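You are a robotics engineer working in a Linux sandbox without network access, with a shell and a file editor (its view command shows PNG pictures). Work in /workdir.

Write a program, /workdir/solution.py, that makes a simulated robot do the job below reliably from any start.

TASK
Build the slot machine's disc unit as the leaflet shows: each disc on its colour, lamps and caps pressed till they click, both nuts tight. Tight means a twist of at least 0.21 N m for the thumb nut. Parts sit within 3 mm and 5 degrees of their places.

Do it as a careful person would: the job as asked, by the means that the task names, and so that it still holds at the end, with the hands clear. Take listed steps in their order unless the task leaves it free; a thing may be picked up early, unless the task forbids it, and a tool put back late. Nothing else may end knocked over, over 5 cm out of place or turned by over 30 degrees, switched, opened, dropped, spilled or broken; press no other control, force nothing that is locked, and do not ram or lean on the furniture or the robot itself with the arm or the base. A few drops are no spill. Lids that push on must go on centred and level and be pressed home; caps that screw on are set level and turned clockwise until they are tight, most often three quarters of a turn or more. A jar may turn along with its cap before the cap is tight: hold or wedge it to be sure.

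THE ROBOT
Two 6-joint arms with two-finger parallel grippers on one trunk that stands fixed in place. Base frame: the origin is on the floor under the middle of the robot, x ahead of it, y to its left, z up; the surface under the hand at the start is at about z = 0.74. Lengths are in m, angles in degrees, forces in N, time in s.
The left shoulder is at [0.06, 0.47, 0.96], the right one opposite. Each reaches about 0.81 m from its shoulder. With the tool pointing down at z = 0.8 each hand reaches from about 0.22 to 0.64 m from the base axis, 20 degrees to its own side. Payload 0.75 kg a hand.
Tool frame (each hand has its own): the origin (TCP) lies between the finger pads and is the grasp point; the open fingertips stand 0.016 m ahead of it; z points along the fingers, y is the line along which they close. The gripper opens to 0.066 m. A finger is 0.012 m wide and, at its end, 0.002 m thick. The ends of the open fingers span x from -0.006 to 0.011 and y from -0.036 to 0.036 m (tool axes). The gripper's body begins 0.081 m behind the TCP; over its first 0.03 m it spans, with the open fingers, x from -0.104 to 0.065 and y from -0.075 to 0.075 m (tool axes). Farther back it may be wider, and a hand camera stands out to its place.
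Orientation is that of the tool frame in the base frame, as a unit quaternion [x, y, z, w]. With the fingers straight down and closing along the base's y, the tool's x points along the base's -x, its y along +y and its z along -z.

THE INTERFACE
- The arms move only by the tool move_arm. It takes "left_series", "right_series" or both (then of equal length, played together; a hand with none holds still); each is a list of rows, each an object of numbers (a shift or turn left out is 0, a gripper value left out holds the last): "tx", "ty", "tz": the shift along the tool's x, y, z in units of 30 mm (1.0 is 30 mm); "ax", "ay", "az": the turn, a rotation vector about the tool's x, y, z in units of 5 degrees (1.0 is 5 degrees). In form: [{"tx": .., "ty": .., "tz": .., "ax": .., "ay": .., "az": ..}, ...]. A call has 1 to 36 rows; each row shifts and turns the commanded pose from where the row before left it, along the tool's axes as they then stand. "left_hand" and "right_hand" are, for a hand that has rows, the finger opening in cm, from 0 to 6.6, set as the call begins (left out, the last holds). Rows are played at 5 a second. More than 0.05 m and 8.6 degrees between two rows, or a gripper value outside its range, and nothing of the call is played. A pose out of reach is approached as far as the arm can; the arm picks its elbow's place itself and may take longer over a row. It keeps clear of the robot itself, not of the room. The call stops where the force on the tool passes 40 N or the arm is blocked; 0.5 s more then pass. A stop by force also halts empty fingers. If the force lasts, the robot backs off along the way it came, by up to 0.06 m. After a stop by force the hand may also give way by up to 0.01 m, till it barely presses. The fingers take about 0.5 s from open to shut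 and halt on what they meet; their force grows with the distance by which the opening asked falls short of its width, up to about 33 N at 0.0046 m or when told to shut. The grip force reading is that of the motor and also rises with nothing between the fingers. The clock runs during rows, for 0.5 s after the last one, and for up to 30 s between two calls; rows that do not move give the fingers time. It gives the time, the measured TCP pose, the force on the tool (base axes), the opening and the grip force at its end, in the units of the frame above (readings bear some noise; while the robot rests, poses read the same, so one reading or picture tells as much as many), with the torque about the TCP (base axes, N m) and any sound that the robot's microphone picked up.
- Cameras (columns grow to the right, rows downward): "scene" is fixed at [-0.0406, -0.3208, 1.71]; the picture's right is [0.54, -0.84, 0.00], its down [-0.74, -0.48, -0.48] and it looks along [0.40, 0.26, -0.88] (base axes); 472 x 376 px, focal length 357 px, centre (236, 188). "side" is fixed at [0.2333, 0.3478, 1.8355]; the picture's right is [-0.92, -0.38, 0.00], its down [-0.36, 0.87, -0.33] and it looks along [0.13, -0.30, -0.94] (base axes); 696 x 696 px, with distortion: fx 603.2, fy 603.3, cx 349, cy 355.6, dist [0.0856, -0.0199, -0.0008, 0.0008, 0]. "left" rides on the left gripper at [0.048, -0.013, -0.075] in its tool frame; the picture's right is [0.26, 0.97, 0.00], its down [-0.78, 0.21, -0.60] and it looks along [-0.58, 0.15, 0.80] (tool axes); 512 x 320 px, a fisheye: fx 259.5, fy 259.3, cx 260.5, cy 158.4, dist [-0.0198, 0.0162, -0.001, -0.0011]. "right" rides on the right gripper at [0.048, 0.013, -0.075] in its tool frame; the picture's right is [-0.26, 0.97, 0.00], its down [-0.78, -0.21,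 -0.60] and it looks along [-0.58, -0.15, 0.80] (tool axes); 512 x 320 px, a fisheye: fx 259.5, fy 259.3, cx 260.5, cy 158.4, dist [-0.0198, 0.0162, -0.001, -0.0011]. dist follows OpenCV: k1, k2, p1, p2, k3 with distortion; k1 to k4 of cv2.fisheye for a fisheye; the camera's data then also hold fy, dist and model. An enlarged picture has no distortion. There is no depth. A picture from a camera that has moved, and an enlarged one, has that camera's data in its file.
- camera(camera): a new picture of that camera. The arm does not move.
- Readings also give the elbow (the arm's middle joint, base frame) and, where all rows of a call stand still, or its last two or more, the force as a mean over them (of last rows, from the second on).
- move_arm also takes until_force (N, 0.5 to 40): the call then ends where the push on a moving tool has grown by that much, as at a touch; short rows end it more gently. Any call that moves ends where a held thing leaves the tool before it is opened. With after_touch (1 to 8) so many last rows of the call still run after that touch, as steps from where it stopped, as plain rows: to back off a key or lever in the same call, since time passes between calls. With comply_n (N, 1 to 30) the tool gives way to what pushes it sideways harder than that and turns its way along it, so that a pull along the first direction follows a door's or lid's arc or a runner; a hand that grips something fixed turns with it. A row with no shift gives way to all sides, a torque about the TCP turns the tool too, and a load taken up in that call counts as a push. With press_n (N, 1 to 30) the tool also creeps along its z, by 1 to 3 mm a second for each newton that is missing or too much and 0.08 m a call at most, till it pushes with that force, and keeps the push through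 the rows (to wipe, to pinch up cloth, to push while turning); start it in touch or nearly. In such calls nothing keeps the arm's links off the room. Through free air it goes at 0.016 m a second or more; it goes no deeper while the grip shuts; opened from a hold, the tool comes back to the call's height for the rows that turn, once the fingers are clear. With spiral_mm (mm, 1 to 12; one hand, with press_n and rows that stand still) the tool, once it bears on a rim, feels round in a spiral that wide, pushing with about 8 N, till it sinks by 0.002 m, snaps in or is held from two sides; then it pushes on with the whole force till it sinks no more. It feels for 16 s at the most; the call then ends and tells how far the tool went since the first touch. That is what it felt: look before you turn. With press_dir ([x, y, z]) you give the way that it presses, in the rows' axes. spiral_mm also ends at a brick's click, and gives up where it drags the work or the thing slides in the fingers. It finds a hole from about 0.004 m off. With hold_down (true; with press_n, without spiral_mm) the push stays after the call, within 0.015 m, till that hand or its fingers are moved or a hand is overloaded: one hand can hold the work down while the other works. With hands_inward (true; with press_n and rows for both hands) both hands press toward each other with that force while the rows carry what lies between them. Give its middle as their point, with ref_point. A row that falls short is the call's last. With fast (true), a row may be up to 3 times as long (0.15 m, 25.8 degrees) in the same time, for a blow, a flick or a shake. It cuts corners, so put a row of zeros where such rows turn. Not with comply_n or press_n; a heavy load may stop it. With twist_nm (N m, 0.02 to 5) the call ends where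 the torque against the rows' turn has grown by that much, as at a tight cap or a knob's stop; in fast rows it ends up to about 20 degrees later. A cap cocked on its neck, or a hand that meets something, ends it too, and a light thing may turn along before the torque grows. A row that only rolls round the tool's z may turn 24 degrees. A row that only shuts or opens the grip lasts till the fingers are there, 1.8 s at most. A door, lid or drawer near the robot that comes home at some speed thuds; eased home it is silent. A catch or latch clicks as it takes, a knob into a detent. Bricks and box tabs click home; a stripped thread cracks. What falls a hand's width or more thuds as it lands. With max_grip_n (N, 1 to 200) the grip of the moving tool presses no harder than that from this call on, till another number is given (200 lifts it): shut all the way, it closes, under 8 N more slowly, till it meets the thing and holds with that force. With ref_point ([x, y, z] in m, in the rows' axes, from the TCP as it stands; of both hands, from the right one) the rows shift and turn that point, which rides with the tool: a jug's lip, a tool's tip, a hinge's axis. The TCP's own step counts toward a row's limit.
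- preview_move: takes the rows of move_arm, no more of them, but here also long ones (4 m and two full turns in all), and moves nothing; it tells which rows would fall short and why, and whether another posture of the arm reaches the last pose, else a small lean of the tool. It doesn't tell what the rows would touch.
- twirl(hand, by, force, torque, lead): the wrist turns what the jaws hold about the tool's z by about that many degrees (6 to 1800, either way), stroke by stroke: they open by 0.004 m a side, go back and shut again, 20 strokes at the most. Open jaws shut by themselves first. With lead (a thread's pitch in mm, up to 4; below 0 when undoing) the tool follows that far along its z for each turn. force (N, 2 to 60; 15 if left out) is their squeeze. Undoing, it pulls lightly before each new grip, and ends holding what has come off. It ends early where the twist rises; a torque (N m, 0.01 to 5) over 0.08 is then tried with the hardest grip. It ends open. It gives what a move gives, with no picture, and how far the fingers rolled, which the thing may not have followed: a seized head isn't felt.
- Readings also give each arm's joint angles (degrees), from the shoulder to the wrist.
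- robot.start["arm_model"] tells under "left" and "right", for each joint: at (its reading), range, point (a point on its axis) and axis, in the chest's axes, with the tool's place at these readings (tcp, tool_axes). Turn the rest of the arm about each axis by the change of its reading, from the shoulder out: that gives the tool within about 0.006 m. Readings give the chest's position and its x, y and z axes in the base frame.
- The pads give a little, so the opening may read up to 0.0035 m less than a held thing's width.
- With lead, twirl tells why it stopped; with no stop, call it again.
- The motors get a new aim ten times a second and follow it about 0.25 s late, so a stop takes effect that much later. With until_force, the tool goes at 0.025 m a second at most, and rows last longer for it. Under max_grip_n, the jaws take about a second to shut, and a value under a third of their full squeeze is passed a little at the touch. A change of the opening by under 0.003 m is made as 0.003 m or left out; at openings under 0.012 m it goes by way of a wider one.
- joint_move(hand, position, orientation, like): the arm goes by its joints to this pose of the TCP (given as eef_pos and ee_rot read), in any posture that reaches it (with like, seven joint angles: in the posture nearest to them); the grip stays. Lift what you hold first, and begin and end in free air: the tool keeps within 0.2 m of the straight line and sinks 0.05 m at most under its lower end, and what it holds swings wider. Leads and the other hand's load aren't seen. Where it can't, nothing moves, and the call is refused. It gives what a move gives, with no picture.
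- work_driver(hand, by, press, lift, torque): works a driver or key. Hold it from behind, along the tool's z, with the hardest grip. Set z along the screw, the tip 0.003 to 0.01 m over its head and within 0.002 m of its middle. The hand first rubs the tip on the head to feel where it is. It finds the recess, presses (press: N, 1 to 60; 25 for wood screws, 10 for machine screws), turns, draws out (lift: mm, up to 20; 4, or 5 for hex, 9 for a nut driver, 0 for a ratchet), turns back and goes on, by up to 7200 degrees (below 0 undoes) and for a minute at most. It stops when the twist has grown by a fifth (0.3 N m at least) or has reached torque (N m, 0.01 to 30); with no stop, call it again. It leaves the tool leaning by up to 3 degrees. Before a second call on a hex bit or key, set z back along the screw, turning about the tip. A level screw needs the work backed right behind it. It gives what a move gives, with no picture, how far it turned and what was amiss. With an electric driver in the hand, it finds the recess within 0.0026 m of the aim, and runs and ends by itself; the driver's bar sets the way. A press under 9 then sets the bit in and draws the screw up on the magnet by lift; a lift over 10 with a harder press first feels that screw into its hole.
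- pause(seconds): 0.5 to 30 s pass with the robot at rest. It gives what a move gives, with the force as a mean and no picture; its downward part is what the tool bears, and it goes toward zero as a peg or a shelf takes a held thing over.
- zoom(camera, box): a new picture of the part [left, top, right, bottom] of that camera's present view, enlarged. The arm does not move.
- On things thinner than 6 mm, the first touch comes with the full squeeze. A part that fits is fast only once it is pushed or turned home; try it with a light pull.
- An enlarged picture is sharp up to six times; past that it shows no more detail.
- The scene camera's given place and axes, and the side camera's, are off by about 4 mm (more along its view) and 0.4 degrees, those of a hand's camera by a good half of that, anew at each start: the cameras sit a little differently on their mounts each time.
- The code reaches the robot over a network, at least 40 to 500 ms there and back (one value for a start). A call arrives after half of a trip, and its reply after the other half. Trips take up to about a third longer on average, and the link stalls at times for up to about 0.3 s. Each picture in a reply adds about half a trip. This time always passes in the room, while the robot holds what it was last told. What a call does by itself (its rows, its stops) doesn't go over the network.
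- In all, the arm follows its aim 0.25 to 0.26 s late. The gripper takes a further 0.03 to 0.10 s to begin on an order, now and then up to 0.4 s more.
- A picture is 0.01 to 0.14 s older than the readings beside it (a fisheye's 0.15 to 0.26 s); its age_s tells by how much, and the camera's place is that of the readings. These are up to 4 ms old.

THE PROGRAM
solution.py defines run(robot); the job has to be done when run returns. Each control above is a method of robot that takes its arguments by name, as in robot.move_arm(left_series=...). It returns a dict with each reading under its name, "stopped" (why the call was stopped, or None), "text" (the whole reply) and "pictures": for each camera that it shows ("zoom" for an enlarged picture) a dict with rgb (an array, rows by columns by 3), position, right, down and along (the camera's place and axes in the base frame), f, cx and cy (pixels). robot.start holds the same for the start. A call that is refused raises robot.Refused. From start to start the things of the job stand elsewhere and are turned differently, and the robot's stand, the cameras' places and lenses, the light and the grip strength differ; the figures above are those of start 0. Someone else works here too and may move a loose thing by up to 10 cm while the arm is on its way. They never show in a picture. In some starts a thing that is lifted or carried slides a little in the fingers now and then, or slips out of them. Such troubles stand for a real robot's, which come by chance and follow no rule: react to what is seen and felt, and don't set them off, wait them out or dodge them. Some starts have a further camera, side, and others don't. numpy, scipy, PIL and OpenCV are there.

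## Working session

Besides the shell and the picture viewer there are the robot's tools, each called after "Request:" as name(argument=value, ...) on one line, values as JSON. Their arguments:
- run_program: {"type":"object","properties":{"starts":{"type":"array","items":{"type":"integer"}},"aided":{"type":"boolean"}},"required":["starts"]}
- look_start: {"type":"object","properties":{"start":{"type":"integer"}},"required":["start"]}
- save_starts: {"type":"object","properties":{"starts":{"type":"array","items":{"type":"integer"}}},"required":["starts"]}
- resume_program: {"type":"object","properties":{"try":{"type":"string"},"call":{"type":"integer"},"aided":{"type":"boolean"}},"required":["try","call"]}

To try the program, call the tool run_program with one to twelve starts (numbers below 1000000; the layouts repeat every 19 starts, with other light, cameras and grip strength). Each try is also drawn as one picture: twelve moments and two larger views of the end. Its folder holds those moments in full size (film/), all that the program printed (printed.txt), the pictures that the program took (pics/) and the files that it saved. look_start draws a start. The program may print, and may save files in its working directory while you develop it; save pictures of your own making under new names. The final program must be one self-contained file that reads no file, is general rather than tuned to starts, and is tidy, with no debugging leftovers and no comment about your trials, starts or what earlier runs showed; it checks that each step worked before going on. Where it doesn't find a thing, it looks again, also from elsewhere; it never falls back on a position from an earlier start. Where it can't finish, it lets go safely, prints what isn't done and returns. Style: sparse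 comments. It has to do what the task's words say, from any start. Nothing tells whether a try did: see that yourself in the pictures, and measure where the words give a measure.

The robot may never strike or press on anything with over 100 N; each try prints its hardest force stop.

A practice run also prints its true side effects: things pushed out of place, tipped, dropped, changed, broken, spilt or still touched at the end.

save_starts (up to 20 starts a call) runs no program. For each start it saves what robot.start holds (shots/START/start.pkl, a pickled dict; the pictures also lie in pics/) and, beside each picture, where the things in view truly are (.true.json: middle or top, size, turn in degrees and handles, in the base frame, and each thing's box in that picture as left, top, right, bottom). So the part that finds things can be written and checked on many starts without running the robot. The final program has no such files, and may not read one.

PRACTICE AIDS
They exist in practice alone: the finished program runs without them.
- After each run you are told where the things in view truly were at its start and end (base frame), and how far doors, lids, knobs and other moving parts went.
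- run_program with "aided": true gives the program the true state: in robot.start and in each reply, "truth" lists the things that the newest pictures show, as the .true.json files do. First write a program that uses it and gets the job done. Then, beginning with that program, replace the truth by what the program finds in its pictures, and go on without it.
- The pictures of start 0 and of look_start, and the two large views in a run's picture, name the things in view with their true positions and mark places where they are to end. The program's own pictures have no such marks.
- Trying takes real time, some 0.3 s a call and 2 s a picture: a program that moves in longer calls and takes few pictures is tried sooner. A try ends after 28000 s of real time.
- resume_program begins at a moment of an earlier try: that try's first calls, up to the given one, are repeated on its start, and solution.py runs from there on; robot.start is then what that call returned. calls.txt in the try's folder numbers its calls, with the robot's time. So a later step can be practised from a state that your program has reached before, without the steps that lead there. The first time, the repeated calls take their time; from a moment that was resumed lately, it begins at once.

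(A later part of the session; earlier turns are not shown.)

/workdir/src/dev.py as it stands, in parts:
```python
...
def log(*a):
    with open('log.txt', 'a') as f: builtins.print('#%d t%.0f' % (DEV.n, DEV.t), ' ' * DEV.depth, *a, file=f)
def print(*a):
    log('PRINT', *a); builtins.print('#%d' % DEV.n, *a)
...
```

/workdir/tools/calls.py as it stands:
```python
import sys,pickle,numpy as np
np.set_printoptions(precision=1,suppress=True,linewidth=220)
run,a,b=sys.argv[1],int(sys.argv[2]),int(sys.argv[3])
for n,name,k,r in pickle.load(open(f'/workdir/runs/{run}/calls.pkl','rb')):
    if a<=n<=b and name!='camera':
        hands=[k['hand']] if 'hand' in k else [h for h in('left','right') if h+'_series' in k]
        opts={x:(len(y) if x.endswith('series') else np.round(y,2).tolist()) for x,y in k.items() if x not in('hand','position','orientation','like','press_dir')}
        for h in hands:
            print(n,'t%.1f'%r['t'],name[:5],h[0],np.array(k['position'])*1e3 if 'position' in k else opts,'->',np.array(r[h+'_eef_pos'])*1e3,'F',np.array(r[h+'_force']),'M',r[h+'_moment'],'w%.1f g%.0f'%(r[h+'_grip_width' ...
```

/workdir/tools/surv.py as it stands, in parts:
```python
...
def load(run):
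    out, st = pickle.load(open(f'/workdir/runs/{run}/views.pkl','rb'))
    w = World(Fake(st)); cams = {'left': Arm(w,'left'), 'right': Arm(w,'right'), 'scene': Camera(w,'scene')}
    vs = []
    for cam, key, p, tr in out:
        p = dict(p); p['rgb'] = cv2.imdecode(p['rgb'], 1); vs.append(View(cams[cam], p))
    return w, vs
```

Request:
run_program(starts=[6,9,4,10], aided=true)

```text
start 6: the program ran to its end; ended at 1603 s after 1311 calls; force stops 0; side effects: none; picture: runs/021_start6/film.png
truly, at the start (base frame, m): disc chassis middle [0.472, -0.058, 0.781], turned -83.0 degrees; fruit disc middle [0.248, 0.373, 0.755], turned -151.0 degrees; fruit disc middle [0.267, 0.222, 0.755], turned -55.0 degrees; fruit disc middle [0.545, 0.363, 0.755], turned -132.0 degrees; window bar middle [0.311, -0.106, 0.757], turned -77.0 degrees; spacer middle [0.5, -0.361, 0.758], turned -90.0 degrees; spacer middle [0.5, -0.465, 0.758], turned -90.0 degrees; lamp middle [0.6, -0.362, 0.753], turned -90.0 degrees; hub cap middle [0.55, -0.361, 0.752], turned -90.0 degrees; lamp middle [0.6, -0.414, 0.753], turned -90.0 degrees; hub cap middle [0.55, -0.413, 0.752], turned -90.0 degrees; lamp middle [0.6, -0.466, 0.753], turned -90.0 degrees; hub cap middle [0.55, -0.465, 0.752], turned -90.0 degrees; thumb nut middle [0.45, -0.361, 0.751], turned -90.0 degrees; thumb nut middle [0.45, -0.465, 0.751], turned -90.0 degrees; parts tray middle [0.525, -0.413, 0.746], turned -90.0 degrees
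truly, at the end (base frame, m): disc chassis middle [0.471, -0.058, 0.781], turned -84.0 degrees; fruit disc middle [0.462, 0.052, 0.798], turned -67.0 degrees; fruit disc middle [0.474, -0.057, 0.798], turned -12.0 degrees; fruit disc middle [0.487, -0.167, 0.798], turned 101.0 degrees; window bar middle [0.44, -0.061, 0.804], turned -84.0 degrees; spacer middle [0.42, 0.122, 0.787], turned -23.0 degrees; spacer middle [0.461, -0.245, 0.787], turned -62.0 degrees; lamp middle [0.428, 0.048, 0.783], turned -18.0 degrees; hub cap middle [0.474, -0.057, 0.822], turned -43.0 degrees; lamp middle [0.453, -0.171, 0.783], turned -76.0 degrees; hub cap middle [0.462, 0.052, 0.822], turned 0.0 degrees; lamp middle [0.441, -0.061, 0.783], turned -60.0 degrees; hub cap middle [0.487, -0.167, 0.822], turned -56.0 degrees; thumb nut middle [0.42, 0.123, 0.814], turned -5.0 degrees; thumb nut middle [0.461, -0.245, 0.814], turned -46.0 degrees; parts tray middle [0.525, -0.413, 0.746], turned -90.0 degrees
#61 Trouble: the hand does not get to the lamp
#266 Trouble: the bar is not where it was
#1039 Trouble: the nut at +185 mm along the chassis is not tight
#1128 Trouble: the nut at +185 mm along the chassis is not tight
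#1222 Trouble: the nut at +185 mm along the chassis is not tight
#1310 Trouble: the nut at +185 mm along the chassis is not tight
#1311 Not done: the nut at +185 mm along the chassis

start 9: the program ran to its end; ended at 740 s after 484 calls; force stops 0; side effects: none; picture: runs/021_start9/film.png
truly, at the start (base frame, m): disc chassis middle [0.474, 0.023, 0.781], turned -98.0 degrees; fruit disc middle [0.3, 0.458, 0.755], turned 107.0 degrees; fruit disc middle [0.374, 0.312, 0.755], turned 93.0 degrees; fruit disc middle [0.615, 0.343, 0.755], turned -134.0 degrees; window bar middle [0.298, 0.037, 0.757], turned -96.0 degrees; spacer middle [0.441, -0.281, 0.758], turned -93.0 degrees; spacer middle [0.435, -0.384, 0.758], turned -93.0 degrees; lamp middle [0.541, -0.286, 0.753], turned -93.0 degrees; hub cap middle [0.491, -0.283, 0.752], turned -93.0 degrees; lamp middle [0.538, -0.338, 0.753], turned -93.0 degrees; hub cap middle [0.488, -0.335, 0.752], turned -93.0 degrees; lamp middle [0.535, -0.39, 0.753], turned -93.0 degrees; hub cap middle [0.485, -0.387, 0.752], turned -93.0 degrees; thumb nut middle [0.391, -0.278, 0.751], turned -93.0 degrees; thumb nut middle [0.385, -0.381, 0.751], turned -93.0 degrees; wooden rest middle [0.298, 0.037, 0.747], turned -96.0 degrees
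truly, at the end (base frame, m): disc chassis middle [0.474, 0.023, 0.781], turned -98.0 degrees; fruit disc middle [0.492, 0.132, 0.798], turned 71.0 degrees; fruit disc middle [0.477, 0.023, 0.798], turned 132.0 degrees; fruit disc middle [0.462, -0.086, 0.798], turned -126.0 degrees; window bar middle [0.298, 0.037, 0.757], turned -96.0 degrees; spacer middle [0.441, -0.281, 0.758], turned -93.0 degrees; spacer middle [0.435, -0.384, 0.758], turned -93.0 degrees; lamp middle [0.458, 0.136, 0.783], turned -13.0 degrees; hub cap middle [0.491, -0.283, 0.752], turned -93.0 degrees; lamp middle [0.443, 0.027, 0.783], turned -12.0 degrees; hub cap middle [0.488, -0.335, 0.752], turned -93.0 degrees; lamp middle [0.429, -0.082, 0.783], turned -71.0 degrees; hub cap middle [0.492, 0.132, 0.823], turned -15.0 degrees; thumb nut middle [0.391, -0.278, 0.751], turned -93.0 degrees; thumb nut middle [0.385, -0.381, 0.751], turned -93.0 degrees; parts tray middle [0.463, -0.334, 0.746], turned -93.0 degrees
#299 Trouble: the chassis is not where it was
#328 Trouble: the chassis is not where it was
#474 Trouble: the cap at -110 mm along the chassis is not home
#477 Trouble: the cap at -110 mm along the chassis is not home
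#480 Trouble: the cap at -110 mm along the chassis is not home
#483 Trouble: the cap at -110 mm along the chassis is not home
#484 Not done: the cap at -110 mm along the chassis; the cap at +0 mm along the chassis; the cap at +110 mm along the chassis; the spacer at -185 mm along the chassis; the spacer at +185 mm along the chassis; the bar at +0 mm along the chassis; the nut at -185 mm along the chassis; the nut at +185 mm along the chassis

start 4: the program ran to its end; ended at 1187 s after 910 calls; force stops 0; side effects: none; picture: runs/021_start4/film.png
truly, at the start (base frame, m): disc chassis middle [0.495, -0.019, 0.781], turned -96.0 degrees; fruit disc middle [0.425, 0.4, 0.755], turned -100.0 degrees; fruit disc middle [0.373, 0.257, 0.755], turned -66.0 degrees; fruit disc middle [0.616, 0.385, 0.755], turned -153.0 degrees; window bar middle [0.3, -0.04, 0.757], turned -101.0 degrees; spacer middle [0.406, -0.341, 0.758], turned -107.0 degrees; spacer middle [0.375, -0.441, 0.758], turned -107.0 degrees; lamp middle [0.501, -0.371, 0.753], turned -107.0 degrees; hub cap middle [0.453, -0.356, 0.752], turned -107.0 degrees; lamp middle [0.486, -0.421, 0.753], turned -107.0 degrees; hub cap middle [0.438, -0.406, 0.752], turned -107.0 degrees; lamp middle [0.47, -0.471, 0.753], turned -107.0 degrees; hub cap middle [0.422, -0.456, 0.752], turned -107.0 degrees; thumb nut middle [0.358, -0.326, 0.751], turned -107.0 degrees; thumb nut middle [0.327, -0.426, 0.751], turned -107.0 degrees; wooden rest middle [0.3, -0.04, 0.747], turned -101.0 degrees
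truly, at the end (base frame, m): disc chassis middle [0.494, -0.019, 0.781], turned -96.0 degrees; fruit disc middle [0.508, 0.091, 0.798], turned -65.0 degrees; fruit disc middle [0.497, -0.019, 0.798], turned -22.0 degrees; fruit disc middle [0.486, -0.128, 0.798], turned 130.0 degrees; window bar middle [0.463, -0.015, 0.804], turned -96.0 degrees; spacer middle [0.482, 0.169, 0.787], turned -36.0 degrees; spacer middle [0.444, -0.2, 0.787], turned -77.0 degrees; lamp middle [0.463, -0.015, 0.783], turned -27.0 degrees; hub cap middle [0.497, -0.019, 0.822], turned -17.0 degrees; lamp middle [0.452, -0.125, 0.783], turned -87.0 degrees; hub cap middle [0.508, 0.091, 0.822], turned -97.0 degrees; lamp middle [0.474, 0.094, 0.783], turned -100.0 degrees; hub cap middle [0.486, -0.128, 0.822], turned -71.0 degrees; thumb nut middle [0.482, 0.169, 0.814], turned -1.0 degrees; thumb nut middle [0.444, -0.199, 0.814], turned -59.0 degrees; parts tray middle [0.414, -0.398, 0.746], turned -107.0 degrees
#910 The disc unit is built.

start 10: the program ran to its end; ended at 465 s after 282 calls; force stops 0; side effects: none; picture: runs/021_start10/film.png
truly, at the start (base frame, m): disc chassis middle [0.413, -0.095, 0.781], turned -96.0 degrees; fruit disc middle [0.338, 0.408, 0.755], turned -156.0 degrees; fruit disc middle [0.354, 0.267, 0.755], turned -92.0 degrees; fruit disc middle [0.611, 0.157, 0.755], turned -110.0 degrees; window bar middle [0.254, -0.072, 0.757], turned -92.0 degrees; spacer middle [0.344, -0.368, 0.758], turned -103.0 degrees; spacer middle [0.32, -0.47, 0.758], turned -103.0 degrees; lamp middle [0.441, -0.391, 0.753], turned -103.0 degrees; hub cap middle [0.393, -0.38, 0.752], turned -103.0 degrees; lamp middle [0.43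, -0.442, 0.753], turned -103.0 degrees; hub cap middle [0.381, -0.43, 0.752], turned -103.0 degrees; lamp middle [0.418, -0.492, 0.753], turned -103.0 degrees; hub cap middle [0.369, -0.481, 0.752], turned -103.0 degrees; thumb nut middle [0.295, -0.357, 0.751], turned -103.0 degrees; thumb nut middle [0.272, -0.458, 0.751], turned -103.0 degrees; wooden rest middle [0.254, -0.072, 0.747], turned -92.0 degrees
truly, at the end (base frame, m): disc chassis middle [0.413, -0.095, 0.781], turned -96.0 degrees; fruit disc middle [0.428, 0.014, 0.798], turned 93.0 degrees; fruit disc middle [0.417, -0.096, 0.798], turned -160.0 degrees; fruit disc middle [0.612, 0.157, 0.755], turned -110.0 degrees; window bar middle [0.254, -0.072, 0.757], turned -92.0 degrees; spacer middle [0.344, -0.368, 0.758], turned -103.0 degrees; spacer middle [0.32, -0.47, 0.758], turned -103.0 degrees; lamp middle [0.37, -0.201, 0.783], turned -102.0 degrees; hub cap middle [0.393, -0.38, 0.752], turned -103.0 degrees; lamp middle [0.394, 0.018, 0.783], turned 6.0 degrees; hub cap middle [0.381, -0.43, 0.752], turned -103.0 degrees; lamp middle [0.382, -0.092, 0.783], turned -81.0 degrees; hub cap middle [0.369, -0.481, 0.752], turned -103.0 degrees; thumb nut middle [0.295, -0.357, 0.751], turned -103.0 degrees; thumb nut middle [0.272, -0.458, 0.751], turned -103.0 degrees; parts tray middle [0.356, -0.425, 0.746], turned -103.0 degrees
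#60 Trouble: the lamp is not where it was
#189 Trouble: the red disc has slipped
#270 Trouble: the bar is not where it was
#282 Trouble: no grip brings the blue disc to its place
#282 Trouble: no grip brings the blue disc to its place
#282 Trouble: no grip brings the blue disc to its place
#282 Not done: the disc at +110 mm along the chassis; the cap at -110 mm along the chassis; the cap at +0 mm along the chassis; the cap at +110 mm along the chassis; the spacer at -185 mm along the chassis; the spacer at +185 mm along the chassis; the bar at +0 mm along the chassis; the nut at -185 mm along the chassis; the nut at +185 mm along the chassis
```

```bash
cd /workdir; cat > tools/l.sh <<'E'
#!/bin/sh
# l.sh RUN from to
awk -v a=$2 -v b=$3 '{n=substr($1,2)+0} n>=a && n<=b' /workdir/runs/$1/log.txt | grep -v "let_go\|>close_on\|>lower\|<thread \|<pick\|>see_seated\|CHECK\|<mount" | sed 's/  */ /g; s/\[ /[/g' | cut -c1-${4:-130}
E
chmod +x tools/l.sh; tools/l.sh 021_start6 48 62; echo; tools/l.sh 021_start6 262 290; echo; tools/l.sh 021_start6 950 1040
```

```text
#48 t49 fit green disc 0.96 n508 s0.4 [2.3 -2.5 0.3 0. 0. -0. ] err [-0.7 -0.5 0.3] z 0.755 tilt 0.0/0
#48 t49 <survey 
#48 t49 >mount the lamp at -110 
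#48 t49 >pick right lamp 0.436
#51 t57 fit lamp 0.99 n106 s1.6 [0.9 -2.8 -0.4 -0.2 -0.1 -0. ] err [-1.9 -1.1 0.3] z 0.753 tilt 0.2/0
#54 t60 approach 1 True [-0.9 0. 0.3]
#56 t61 fit lamp 0.90 n95 s1.7 [-0.9 -0.1 -0. -0.1 0.1 -0. ] err [-2.6 0.8 -0.1] z 0.753 tilt 0.1/0
#59 t64 approach 1 True [-0.2 0.1 -0.3]
#61 t64 fit lamp 0.92 n98 s1.4 [0.7 -0.1 -0. -0. -0. -0. ] err [-1.5 0.9 -0.1] z 0.753 tilt 0.1/0
#61 t64 PRINT Trouble: the hand does not get to the lamp
#62 t69 >mount the lamp at -110 
#62 t69 >pick right lamp 0.436

#263 t298 <close_on l w22.0 g19 F[-0.9 0.9 0.8] Mz-0.04 h-32.2
#264 t299 >set_down left [275.9 40.5 760. ]
#266 t304 fit blue disc 0.94 n385 s1.3 [-0.2 -1.3 -0.4 -0. -0. -0. ] err [-1.6 -0.6 0.4] z 0.823 tilt 0.1/0
#266 t304 fit bar 1.00 n15 s0.3 [-0.1 0.2 -0.1 0. -0. -0. ] err [-2.7 0.1 -0.1] z 0.757 tilt 0.0/0
#266 t304 fit bar 1.00 n15 s0.1 [-0. 0.2 -0. 0. -0. -0.1] err [-2.8 0.2 -0. ] z 0.757 tilt 0.0/0
#266 t304 PRINT Trouble: the bar is not where it was
#267 t305 >set_down left [542.3 363.7 740. ]
#269 t310 fit blue disc 0.94 n384 s0.6 [0.2 -0.2 0.4 0.1 -0.1 -0. ] err [-2. 0.5 0.4] z 0.806 tilt 0.2/0
#272 t312 approach 1 True [-0.2 -0. -0.8]
#273 t312 fit blue disc 0.93 n384 s0.6 [0.4 0.1 0.1 -0.1 0.1 0. ] err [-2.5 -0.1 0.3] z 0.757 tilt 0.2/0
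#277 t317 <set_down 
#278 t321 >mount the disc at +110 
#278 t321 >pick left blue disc 0
#280 t324 fit blue disc 0.99 n528 s0.9 [-1.1 -0.3 -0.7 0. 0.1 0. ] err [-2.8 -0.2 -0.7] z 0.755 tilt 0.1/0
#283 t327 approach 1 True [0. 0.9 -0. ]
#285 t328 fit blue disc 0.94 n440 s2.2 [0.2 0.3 0.8 0. -0. 0. ] err [-1.7 0.3 0.2] z 0.755 tilt 0.1/0
#287 t332 <close_on l w21.7 g19 F[-5.1 0.6 -0.9] Mz0.03 h-32.4
#288 t334 >set_down left [265.6 221.3 740.2]
#290 t337 fit blue disc 0.97 n399 s1.4 [-1.2 0.7 0.2 0. -0.1 0. ] err [-1. -0.5 0.6] z 0.804 tilt 0.2/0

#951 t1225 approach 1 True [0.5 0.5 -0.6]
#954 t1230 <close_on r w26.4 g19 F[2.8 1.2 0.1] Mz-0.03 h35.0
#954 t1230 <regrip r w26.4 g19 F[2.8 1.2 0.1] Mz-0.03 h35.0
#962 t1236 fit chassis 1.00 n87 s0.4 [0. 0.2 -0. 0. -0. 0. ] err [-1.4 0.4 -0.1] z 0.781 tilt 0.0/0
#962 t1236 fit blue disc 1.00 n61 s1.3 [-0.3 0.4 -0.1 -0.1 -0.1 -0. ] err [-1.6 0.3 -1.1] z 0.798 tilt 0.6/0
#962 t1236 fit bar 0.94 n131 s1.6 [-0.4 0.1 -0.1 0. 0. -0.1] err [-1.4 -0.5 -0.2] z 0.804 tilt 0.4/0
#962 t1236 fit nut 0.97 n126 s0.5 [-0.2 -0.1 -0.2 0. 0.2 0. ] err [-1.4 0.1 0.1] z 0.814 tilt 0.2/0
#962 t1236 <see_seated -0.152 
#962 t1236 >regrip right nut 1.31 0 [3.5 0. 11.5] 200
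#966 t1240 approach 1 True [0.1 -0.3 0.4]
#969 t1245 <close_on r w27.0 g19 F[-0.5 -0.8 0.2] Mz-0.01 h34.9
#969 t1245 <regrip r w27.0 g19 F[-0.5 -0.8 0.2] Mz-0.01 h34.9
#978 t1252 fit chassis 1.00 n91 s0.2 [-0. -0.1 0. -0. 0. 0. ] err [-1.5 0.3 -0.1] z 0.781 tilt 0.0/0
#978 t1252 fit blue disc 0.96 n78 s1.0 [0. 0.3 -0.2 -0.1 -0.2 -0. ] err [-1.5 0.1 -1.1] z 0.798 tilt 0.5/0
#978 t1252 fit bar 0.95 n137 s1.4 [-0.2 0.1 -0.3 0. 0. -0. ] err [-1.5 -0.6 -0.4] z 0.804 tilt 0.3/0
#978 t1252 fit nut 0.87 n112 s0.5 [-0.2 -0.1 -0.2 0. 0.1 0. ] err [-1.5 -0. 0.1] z 0.814 tilt 0.1/0
#978 t1252 <see_seated -0.172 
#978 t1252 >regrip right nut 1.31 0 [3.5 0. 11.5] 200
#982 t1256 approach 1 True [0.2 0.1 0.8]
#985 t1261 <close_on r w27.0 g19 F[1.6 1.5 0.1] Mz-0.03 h34.9
#985 t1261 <regrip r w27.0 g19 F[1.6 1.5 0.1] Mz-0.03 h34.9
#994 t1269 fit chassis 1.00 n93 s0.8 [-0.2 0.3 0.1 0. 0. 0. ] err [-1.2 0.5 0. ] z 0.781 tilt 0.0/0
#994 t1269 fit blue disc 0.96 n77 s0.6 [0.1 0.2 0.1 -0. -0. -0. ] err [-1.2 0.2 -0.9] z 0.798 tilt 0.5/0
#994 t1269 fit bar 0.95 n127 s0.8 [-0.2 0. 0. 0. 0. -0. ] err [-1.2 -0.5 -0.1] z 0.804 tilt 0.4/0
#994 t1269 fit nut 0.88 n113 s0.4 [-0.1 -0.1 0. 0.1 0.1 0. ] err [-1.2 0.1 0.3] z 0.814 tilt 0.2/0
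#994 t1269 <see_seated 0.00817 
#994 t1269 >regrip right nut 1.31 0 [3.5 0. 11.5] 200
#1001 t1276 approach 2 True [0.2 0.4 -0.4]
#1004 t1280 <close_on r w27.2 g19 F[-0.2 -0.1 -0.7] Mz0.01 h35.1
#1004 t1280 <regrip r w27.2 g19 F[-0.2 -0.1 -0.7] Mz0.01 h35.1
#1018 t1292 fit chassis 1.00 n73 s0.5 [-0.3 -0.2 0. 0. 0. -0. ] err [-1.4 0.6 -0. ] z 0.781 tilt 0.0/0
#1018 t1292 fit blue disc 0.92 n102 s1.4 [0.4 -0.3 0.4 0.1 0. 0. ] err [-1.9 -0. -0.6] z 0.798 tilt 0.6/0
#1018 t1292 fit bar 0.67 n61 s0.6 [-0.1 0. 0. -0. 0. 0. ] err [-1.6 -0.3 -0.1] z 0.804 tilt 0.4/0
#1018 t1292 fit nut 0.87 n109 s1.2 [-0.1 -0. -1.4 0. 0.3 0. ] err [-1.4 0.2 0.3] z 0.814 tilt 0.3/0
#1018 t1292 <see_seated 0.0846 
#1018 t1292 >regrip right nut 1.31 0 [3.5 0. 11.5] 200
#1022 t1297 approach 1 True [0.3 0.1 -0.1]
#1025 t1301 <close_on r w27.2 g19 F[2. 1.4 -0.1] Mz0.01 h35.2
#1025 t1301 <regrip r w27.2 g19 F[2. 1.4 -0.1] Mz0.01 h35.2
#1039 t1313 fit chassis 0.59 n45 s1.5 [-1.1 -0.2 0.1 0. 0. 0. ] err [-1.8 1.6 -0. ] z 0.781 tilt 0.0/0
#1039 t1313 fit blue disc 0.95 n108 s3.3 [1.3 -0.1 0.1 0. 0.1 -0.1] err [-1.9 -0.3 -0.7] z 0.798 tilt 0.6/0
#1039 t1313 fit bar 0.50 n47 s2.7 [-0.7 0.2 -0. -0. 0. 0. ] err [-1.8 -0.3 -0.2] z 0.804 tilt 0.4/0
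#1039 t1313 fit nut 0.86 n109 s1.8 [0.8 -0.1 -1.1 0. 0.4 -0. ] err [-1.6 -0.1 0.2] z 0.814 tilt 0.4/0
#1039 t1313 <see_seated -0.0313 
#1039 t1313 PRINT Trouble: the nut at +185 mm along the chassis is not tight
#1040 t1317 >mount the nut at +185 
```

View /workdir/runs/021_start4/film.png

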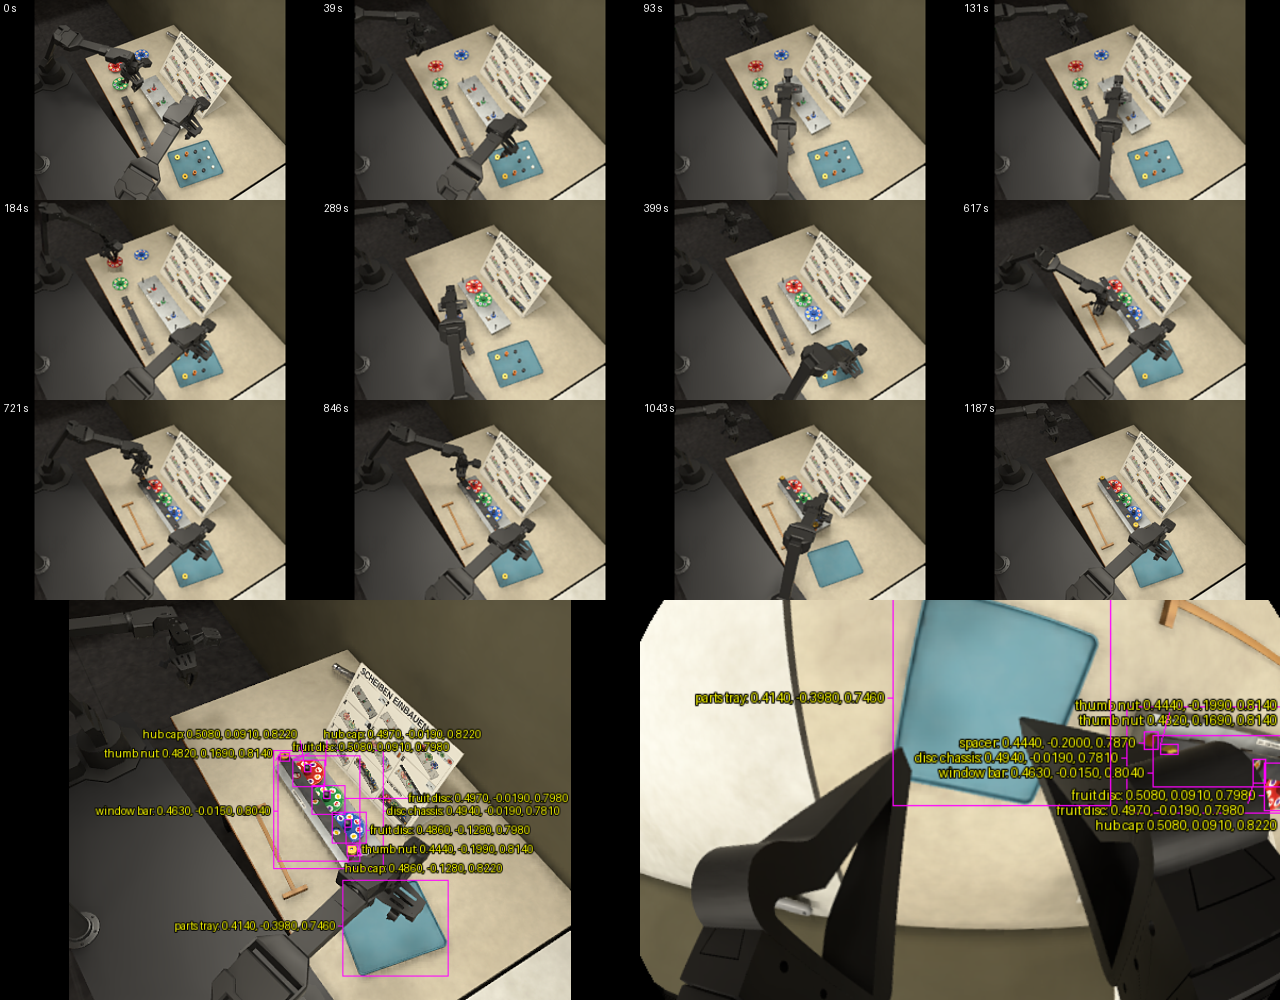

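```bash
cd /workdir && cat > tools/nuts.py <<'E'
import sys,pickle,re,numpy as np
from scipy.spatial.transform import Rotation as R
for run in sys.argv[1:]:
    calls={n:(name,k,r) for n,name,k,r in pickle.load(open(f'/workdir/runs/{run}/calls.pkl','rb'))}
    a=None; print(run); tight=False; idle=[]
    for l in open(f'/workdir/runs/{run}/log.txt'):
        if not l.startswith('#'): continue
        n=int(l.split()[0][1:])
        if '>tighten' in l: tight=True; print(' idle',idle,'\n',l.strip()); idle=[]
        if '<tighten' in l or 'Trouble' in l: tight=False
        m=re.search(r'>(regrip|thread) (\w+)',l)
        if m: h=m[2]
        if '<regrip' in l: a=n
        if '>let_go' in l and a:
            rs=[calls[i][2] for i in range(a,n+1) if i in calls]
            yaw=np.unwrap([np.arctan2(*R.from_quat(r[h+'_ee_rot']).as_matrix()[1::-1,0]) for r in rs])*57.3
            if tight: print('  g%.0f Fz%+.0f'%(rs[0][h+'_grasp_force'],np.mean([r[h+'_force'][2] for r in rs])),'turn %.0f:'%(yaw[0]-yaw[-1]),*['%.0f'%(r[h+'_moment'][2]*100) for r in rs])
            else: idle+=[round(r[h+'_moment'][2]*100) for r in rs[1:]]
            a=None
        if tight and 'NUTYAW' in l: print('     ',l.split('NUTYAW')[1].strip())
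E
python3 tools/nuts.py 021_start4 021_start6
```

```text
021_start4
 idle [10, 9, 6, 10, 11, 10, 9, 8, 8, 8, 12, 14, 15, -19, 4, 38, 1, -2, 4, 21, 12, 29, 7, 15, 8, 7] 
 #714 t900   >tighten left the nut at -185  0 1.31
  g32 Fz-0 turn 18: -2 38 30 29 9
  g30 Fz-0 turn 18: 2 40 32 20 14
  g31 Fz+0 turn 17: -2 40 39 22 20
  g31 Fz+0 turn 32: 10 13 -6 32 50 43
 idle [14, 9, 9, 11, 12, 10, 12, 16, 10, 16, 14, 8, 8, 35] 
 #895 t1166   >tighten right the nut at +185  0 1.31
  g31 Fz-0 turn 12: 7 43 43 44
021_start6
 idle [11, 7, 13, 10, 13, 10, 11, 6, 9, 5, 7, 13, 17, 15] 
 #736 t916   >tighten left the nut at -185  0 1.31
  g20 Fz+0 turn 58: -3 12 14 10 14 13 17 12 15 23 30 37 33 27
  g20 Fz+0 turn 36: 0 23 16 14 24 34 33 27 19
  g19 Fz+0 turn 35: 2 22 17 17 22 36 36 25 27
  g20 Fz+0 turn 41: 1 23 5 30 31 18 21 21
  g19 Fz+0 turn 41: -1 20 6 37 29 26 21 15
 idle [14, 7, 5, 15, 5, 8, 6, 15, 5, 9, 14, 9, 9, 24] 
 #947 t1219   >tighten right the nut at +185  0 1.31
  g19 Fz-0 turn 22: -3 29 34 33 27 27
  g19 Fz-0 turn 26: -1 12 28 35 30 25 21
  g19 Fz+0 turn 26: -3 18 27 40 27 26 24
  g19 Fz+0 turn 59: 1 25 -3 23 21 17 12 25 31 24 22 20
  g19 Fz-0 turn 58: 1 28 -7 23 21 15 11 26 32 23 21 16
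 idle [] 
 #1042 t1320   >tighten right the nut at +185  0 1.31
  g19 Fz+0 turn 26: 0 18 19 35 28 23 21
  g20 Fz-0 turn 27: 1 15 21 38 29 26 20
  g19 Fz-0 turn 31: -1 19 14 30 32 24 19 19
  g19 Fz+0 turn 40: -2 31 -12 32 20 16 11 21
  g19 Fz-0 turn 41: 0 31 9 30 21 18 14 21
 idle [] 
 #1131 t1414   >tighten right the nut at +185  0 1.31
  g19 Fz-0 turn 31: 0 21 11 28 32 27 22 21
  g19 Fz+0 turn 31: -4 21 11 30 34 31 21 20
  g20 Fz+0 turn 31: -4 18 11 29 31 29 23 16
  g19 Fz+0 turn 41: 0 27 -9 31 24 14 11 17
  g19 Fz-0 turn 41: -8 24 -14 31 29 16 15 13
 idle [] 
 #1225 t1512   >tighten right the nut at +185  0 1.31
  g19 Fz+0 turn 31: 2 20 14 23 38 26 23 17
  g19 Fz+0 turn 31: -1 23 15 28 35 27 24 18
  g20 Fz-0 turn 31: 0 16 11 19 39 27 20 19
  g19 Fz-0 turn 40: 0 34 -7 29 26 22 11 8
  g19 Fz-0 turn 41: -4 35 -3 28 25 17 16 4
```

```bash
cd /workdir && tools/l.sh 021_start9 297 305; echo; tools/l.sh 021_start9 440 478; echo; tools/l.sh 021_start10 183 200;  python3 tools/calls.py 021_start10 186 190; tools/l.sh 021_start10 258 283
```

```text
#297 t437 >thread left the disc at +110 
#299 t442 fit blue disc 0.88 n340 s0.7 [0.7 -0.2 -0.3 -0.1 0.1 0. ] err [-4. -1.9 -0.2] z 0.861 tilt 0.8/1
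#299 t442 fit chassis 1.00 n24 s2.0 [0.8 -0.2 -0.2 -0. -0. 0.1] err [-3.8 -2.2 -0.4] z 0.781 tilt 0.1/0
#299 t442 fit chassis 1.00 n24 s0.3 [0.7 -0.6 -0. -0. 0. 0.3] err [-4.1 -2.1 -0.2] z 0.781 tilt 0.1/0
#299 t442 PRINT Trouble: the chassis is not where it was
#300 t444 >set_down left [612.2 341. 740. ]
#302 t450 fit blue disc 0.89 n344 s0.4 [-0.2 0.1 0.2 -0.1 -0. -0. ] err [-2.7 -2.1 0.1] z 0.806 tilt 0.4/0
#305 t454 approach 1 True [0.3 0.1 -0.2]

#440 t662 fit cap 0.89 n85 s0.6 [0. 0.1 -0. 0.1 -0. 0. ] err [-4.1 -0.6 0.1] z 0.768 tilt 0.1/0
#442 t667 <close_on l w15.9 g21 F[-0.2 2.4 -0.1] Mz-0.02 h-11.6
#443 t669 >thread left the cap at -110 
#445 t673 fit cap 0.93 n50 s1.0 [1. -0. -0.5 0.1 0.1 0. ] err [-3.7 -1.8 -0.4] z 0.848 tilt 0.3/0
#445 t673 fit chassis 0.92 n80 s1.5 [-0.2 -0.6 0.4 -0. 0. 0.1] err [-3.7 -1.8 0. ] z 0.781 tilt 0.1/0
#445 t673 fit red disc 0.94 n325 s0.6 [0.1 -0.1 0.1 0.1 -0. -0. ] err [-4.2 -2. -0.3] z 0.798 tilt 0.2/0
#445 t673 fit green disc 1.00 n87 s0.3 [-0.1 -0. 0.2 -0. -0. 0. ] err [-4.5 -1.9 -0.3] z 0.798 tilt 0.2/0
#454 t684 approach 3 True [-0.1 0.1 -0.2]
#455 t684 fit cap 0.90 n74 s1.1 [-0.1 0.6 -0.4 0.3 -0.1 0. ] err [-4.4 -1.7 -0.6] z 0.832 tilt 0.3/0
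#455 t684 fit chassis nothing 7
#455 t684 fit chassis nothing 7
#455 t684 fit red disc 0.95 n339 s1.7 [-0.3 -0.4 -0. 0.1 -0.1 0. ] err [-4.5 -1.6 -0.4] z 0.798 tilt 0.2/0
#457 t687 <lower l w15.9 g21 F[0. -1.1 6.9] Mz0.07 h42.2
#457 t687 >press left the cap at -110 (8, np.float64(11.330000000000002))
#458 t688 bear 8 [1.8 -1.7 14.6] [0.2 -0.1 -0.3]
#459 t690 bear 11 [-0.8 0.1 15.4] [-0.1 0.1 -0.1]
#459 t690 <press l w15.9 g21 F[-0.8 0.1 15.4] Mz0.02 h41.8
#461 t693 ODD move_arm {'heard': 'snap'}
#463 t694 fit chassis 1.00 n18 s0.1 [0. 0. 0. 0. -0. 0.] err [-3.6 -1.9 -0.2] z 0.781 tilt 0.1/0
#463 t694 fit chassis 1.00 n18 s0.0 [0. 0.1 0. 0. -0. 0. ] err [-3.6 -1.9 -0.2] z 0.781 tilt 0.1/0
#463 t694 fit red disc 0.95 n386 s0.5 [-0.1 0.1 0.2 0. 0. -0. ] err [-4.2 -1.7 -0.2] z 0.798 tilt 0.3/0
#463 t694 fit green disc 1.00 n43 s0.4 [-0.1 -0.1 0.1 0. -0. -0. ] err [-4.4 -1.7 -0.3] z 0.798 tilt 0.2/0
#463 t694 fit cap 1.00 n95 s1.0 [-0.3 -0.2 1.3 -0.1 0.4 0. ] err [-3.9 -1.9 -0.2] z 0.823 tilt 0.3/0
#463 t694 <see_seated 1.8 
#463 t694 >push_home left the cap at -110 
#465 t697 fit chassis 1.00 n15 s0.7 [0. -0.4 -0. -0. -0. 0. ] err [-3.9 -1.7 -0.2] z 0.781 tilt 0.1/0
#465 t697 fit chassis 1.00 n15 s0.1 [0. -0.4 -0. -0. 0. 0. ] err [-3.9 -1.7 -0.2] z 0.781 tilt 0.1/0
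#465 t697 fit red disc 0.96 n391 s0.8 [-0.1 -0.2 -0.1 -0. -0. 0. ] err [-4.4 -1.6 -0.4] z 0.798 tilt 0.3/0
#465 t697 fit green disc 1.00 n29 s0.7 [-0.2 -0.2 0. 0. -0.1 -0. ] err [-4.5 -1.5 -0.3] z 0.798 tilt 0.2/0
#465 t697 fit cap 0.99 n96 s0.7 [-0.1 -0.4 0.3 -0. -0.1 0. ] err [-4.1 -1.8 -0.4] z 0.823 tilt 0.3/0
#465 t697 <see_seated 1.9 
#469 t703 approach 1 True [0.4 -0.3 0.1]
#470 t704 >press left the cap at -110 (12, 18, 23, 27, 31, 35)
#470 t704 <press 
#473 t709 <push_home 
#474 t709 fit chassis 1.00 n18 s0.3 [0. -0.1 -0. -0. -0. 0. ] err [-3.7 -1.7 -0.2] z 0.781 tilt 0.1/0
#474 t709 fit chassis 1.00 n18 s0.0 [0. -0.1 -0. -0. -0. 0. ] err [-3.7 -1.7 -0.2] z 0.781 tilt 0.1/0
#474 t709 fit red disc 0.96 n393 s0.4 [-0.1 0. 0.1 -0. 0. 0. ] err [-4.2 -1.5 -0.3] z 0.798 tilt 0.3/0
#474 t709 fit green disc 1.00 n44 s0.6 [-0.2 -0.1 0.1 0. -0.1 -0. ] err [-4.5 -1.5 -0.3] z 0.798 tilt 0.2/0
#474 t709 fit cap 0.98 n93 s0.4 [-0.1 0. 0.2 -0. 0.1 0. ] err [-4. -1.8 -0.3] z 0.823 tilt 0.3/0
#474 t709 <see_seated 1.99 
#474 t709 PRINT Trouble: the cap at -110 mm along the chassis is not home
#475 t714 >mount the cap at -110 
#477 t718 fit chassis 1.00 n17 s0.7 [-0. -0.4 -0.1 -0. 0. 0. ] err [-4. -1.7 -0.2] z 0.781 tilt 0.1/0
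#477 t718 fit chassis 1.00 n21 s1.0 [4.9 -0.5 0. 0. -0. -0. ] err [-4.8 -6.6 -0.2] z 0.781 tilt 0.1/0
#477 t718 fit red disc 0.95 n398 s0.9 [0.1 -0.2 -0.1 0. 0. -0. ] err [-4.4 -1.7 -0.5] z 0.798 tilt 0.3/0
#477 t718 fit green disc 1.00 n36 s0.7 [-0.2 -0.3 0.1 0.1 -0.1 -0. ] err [-4.7 -1.6 -0.3] z 0.798 tilt 0.3/0
#477 t718 fit cap 0.99 n93 s0.7 [0.2 -0.3 0.1 0. -0.1 -0. ] err [-4.2 -1.9 -0.4] z 0.823 tilt 0.2/0
#477 t718 <see_seated 1.97 
#477 t718 PRINT Trouble: the cap at -110 mm along the chassis is not home
#478 t723 >mount the cap at -110 

#183 t292 fit red disc 0.87 n419 s0.5 [0. 0. 0.2 -0. -0. 0. ] err [-0.2 -0.1 0.2] z 0.755 tilt 0.1/0
#185 t298 <close_on l w23.0 g20 F[-0.9 0.3 0.2] Mz0.01 h-31.3
#186 t300 >thread left the disc at -110 
#187 t302 ODD move_arm {'stopped': 'stopped in row 5 (left hand): the held thing left the tool; the commanded pose is now the meas
#189 t304 PRINT Trouble: the red disc has slipped
#192 t312 >mount the disc at -110 
#195 t315 fit red disc 0.95 n585 s0.5 [-1.8 1.2 0.1 0. 0. 0. ] err [-0.8 -0.9 0.1] z 0.755 tilt 0.1/0
#195 t315 >pick left red disc 0.262
#197 t321 fit red disc 0.92 n459 s0.6 [0.2 -0.2 -0.1 0. 0. 0. ] err [-0.4 -1.2 -0.1] z 0.755 tilt 0.1/0
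#200 t326 approach 1 True [0.2 -0. -0.3]
186 t300.0 move_ l {'left_series': 4} -> [343.8 405.3 817.2] F [-0.3  0.4 -4.3] M [-0.01, -0.07, -0.01] w23.0 g19  
187 t302.5 move_ l {'left_series': 29} -> [359.7 387.1 895.2] F [ 1.9 -1.5  0.8] M [0.08, 0.01, -0.01] w0.0 g15  stopped in row 5 (left hand): the held thing left the tool; the comman
188 t303.7 joint l [362.9 385.5 901.4] -> [359.6 387.1 895.2] F [ 0.5 -1.3 -1.4] M [-0.03, -0.1, -0.05] w0.0 g15  
190 t305.6 joint l [362.8 385.6 901.4] -> [359.6 387.1 895.2] F [ 0.6  0.1 -0.6] M [0.0, -0.09, -0.07] w0.0 g14  
#263 t427 approach 2 True [-0.4 -1. 0.2]
#265 t429 fit blue disc 0.87 n416 s0.9 [-0.3 0.1 -0.1 -0. -0. 0. ] err [0.5 0.6 -0.1] z 0.755 tilt 0.0/0
#267 t434 <close_on l w22.7 g19 F[-4.4 2.1 0.3] Mz-0.07 h-32.1
#268 t436 >set_down left [254.4 -111.1 760. ]
#270 t441 fit blue disc 0.84 n365 s0.9 [-0.5 -0.7 -0.2 0.2 0.1 -0. ] err [1.2 -0.7 0. ] z 0.825 tilt 0.1/0
#270 t441 fit bar nothing 10
#270 t441 fit bar nothing 10
#270 t441 PRINT Trouble: the bar is not where it was
#271 t444 >set_down left [611.5 157.6 739.9]
#273 t449 fit blue disc 0.88 n384 s0.2 [0.1 0.1 -0. -0.1 -0.2 0. ] err [0.3 0.8 0.2] z 0.805 tilt 0.3/0
#276 t453 approach 1 True [-0.5 -0.6 -0.2]
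#277 t453 fit blue disc 0.89 n389 s0.8 [0. -0.3 0.5 -0.1 0. -0. ] err [0.1 0.8 0.2] z 0.758 tilt 0.4/0
#281 t461 <set_down 
#282 t465 >mount the disc at +110 
#282 t465 PRINT Trouble: no grip brings the blue disc to its place
#282 t465 >mount the disc at +110 
#282 t465 PRINT Trouble: no grip brings the blue disc to its place
#282 t465 >mount the disc at +110 
#282 t465 PRINT Trouble: no grip brings the blue disc to its place
#282 t465 PRINT Not done: the disc at +110 mm along the chassis; the cap at -110 mm along the chassis; the cap at +0 mm along the 
#282 t465 cpu 13.670802904
```

```bash
cd /workdir && python3 tools/calls.py 021_start6 54 60; python3 tools/calls.py 021_start9 456 462; grep -h "heard\|bear\|<see_seated\|>mount" runs/021_start{9,4,6}/log.txt | sed 's/  */ /g' | awk '/>mount/{on=($0~/lamp|cap/); if(on) printf "\n%s %s %s:",$1,$5,$7; next} on{ $1="";$2=""; sub(/ODD .*snap.*/,"SNAP"); sub(/<see_seated/,"proud"); sub(/\] \[.*/,"]"); printf "%s",$0}' | cut -c1-250
```

```text
54 t60.0 joint r [ 598.5 -357.9  771.8] -> [ 596.1 -360.7  767.2] F [ 1.6 -0.7  1.4] M [-0.02, 0.08, 0.02] w33.1 g0  
55 t60.9 joint r [ 603.9 -359.8  782. ] -> [ 594.3 -361.2  764.8] F [-0.8 -0.6 -1.9] M [0.0, -0.08, 0.02] w33.1 g0  
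57 t62.0 joint r [ 616.3 -367.5  817.2] -> [ 604.5 -366.3  791.7] F [-0.3  0.1 -3.5] M [0.06, -0.04, -0.11] w33.1 g0  
58 t62.8 joint r [ 598.3 -357.9  786.5] -> [ 597.7 -360.2  782.2] F [ 0.6 -0.6  1.9] M [-0.1, -0.03, 0.09] w33.1 g0  
59 t63.7 joint r [ 598.3 -357.9  771.5] -> [ 596.  -360.5  766.7] F [1.6 0.6 2.8] M [-0.01, 0.07, 0.0] w33.1 g0  
60 t64.5 joint r [ 603.9 -359.8  781.6] -> [ 594.8 -360.   766.5] F [-3.8 -0.8 -0.3] M [0.03, 0.01, -0.05] w33.1 g0  
456 t686.0 joint l [496.2 129.6 848.2] -> [493.1 129.3 842.2] F [ 1.  -0.9  2.4] M [0.09, 0.08, 0.03] w15.9 g21  
457 t687.2 joint l [496.3 129.6 841.4] -> [493.4 128.8 838.3] F [ 0.  -1.1  6.9] M [0.17, 0.14, 0.07] w15.9 g21  
458 t688.3 joint l [492.3 132.  831.3] -> [493.6 128.7 838. ] F [ 1.8 -1.7 14.6] M [0.2, 0.19, 0.03] w15.9 g21  
459 t689.5 joint l [490.6 133.2 825.7] -> [493.5 128.8 837.9] F [-0.8  0.1 15.4] M [0.15, 0.02, 0.03] w15.9 g21  
460 t690.7 joint l [497.7 124.6 854. ] -> [493.5 128.9 838.4] F [ 2.3 -1.7  2.9] M [0.01, 0.02, -0.05] w15.9 g21  
461 t692.6 move_ l {'left_series': 4, 'max_grip_n': 200, 'left_hand': 2.9} -> [493.6 128.8 838.4] F [-1.5  0.3 -0.5] M [0.03, 0.06, -0.01] w28.9 g0 snap 
462 t694.5 move_ l {'left_series': 4} -> [492.1 129.8 869.6] F [ 2.5 -1.8 -2.7] M [-0.01, 0.03, -0.11] w28.9 g0  

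#59 lamp -110:  bear 8 [ 0.5 -2.1 14.1]  bear 12 [-2.2 1. 14.5]  proud 1.68  proud 1.89  SNAP  bear 12 [-1.8 0.4 16.7]  proud 1.5
#138 lamp +0:  SNAP  bear 8 [ 0. -0.1 11.6]  proud 0.275
#169 lamp +110:  bear 8 [-0.7 -0.4 11.6]  bear 12 [-2.7 -3.8 16.4]  proud 0.989  proud 1.36  bear 12 [ 1.7 1.6 17.2]  SNAP  bear 18 [-1.8 -2.3 20.2]  proud 0.971
#403 cap -110:  bear 8 [ 1.8 -1.7 14.6]  bear 11 [-0.8 0.1 15.4]  SNAP  proud 1.8  proud 1.9  proud 1.99
#475 cap -110:  proud 1.97
#478 cap -110:  proud 2.08
#481 cap -110:  proud 2.16
#58 lamp -110:  bear 8 [ 1. -0.6 12.9]  SNAP  bear 17 [-0.3 -1.5 22. ]  proud 0.141
#99 lamp +0:  bear 8 [ 1.7 2.3 14. ]  SNAP  bear 17 [-1.2 -2.1 20.4]  proud 0.761
#130 lamp +110:  bear 8 [ 0.9 0.1 13. ]  SNAP  bear 18 [ 3. 2.8 21.8]  proud 0.283
#272 cap -110:  bear 8 [-0.3 0.6 11.4]  SNAP  bear 18 [ 2.1 1.5 24. ]  proud 0.685
#311 cap +0:  SNAP  bear 8 [ 2.8 2.4 12.7]  proud 0.987
#349 cap +110:  bear 8 [-1.7 -3.2 12.9]  SNAP  bear 18 [ 3.7 2. 22. ]  proud 0.58
#48 lamp -110:
#62 lamp -110:  bear 8 [-4.7 -6.5 13.5]  bear 11 [ 0.4 0.8 15.9]  proud 1.29  proud 1.16  SNAP  bear 12 [ 1.8 2.5 14.4]  proud 0.588
#101 lamp +0:  bear 8 [-1.7 -3.5 12.4]  bear 11 [ 0.4 -0.3 14.2]  proud 1.07  proud 1.25  SNAP  bear 12 [ 4.3 3.2 15.8]  proud 0.983
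#137 lamp +110:  bear 8 [ 2.3 0.3 12.8]  bear 11 [ 0.3 -0.1 12.8]  proud 1.23  proud 1.55  bear 12 [ 3.2 1.5 17.4]  SNAP  bear 18 [ 1.9 0.3 21.7]  proud 1.16
#335 cap -110:  bear 8 [-5.1 -6.5 11.3]  SNAP  bear 11 [ 0.3 -2. 14.3]  proud 0.356
#368 cap +0:  bear 8 [ 1.7 1.8 12.2]  bear 11 [ 1.9 1.7 13.7]  proud 1.55  proud 1.81  bear 12 [ 1.9 1.6 16.4]  SNAP  bear 18 [ 4. 3.8 24.3]  proud 1.42
#419 cap +110:  bear 8 [ 2.6 0.8 11.7]  SNAP  bear 11 [ 3.7 2.2 13.1]  proud 0.807
```

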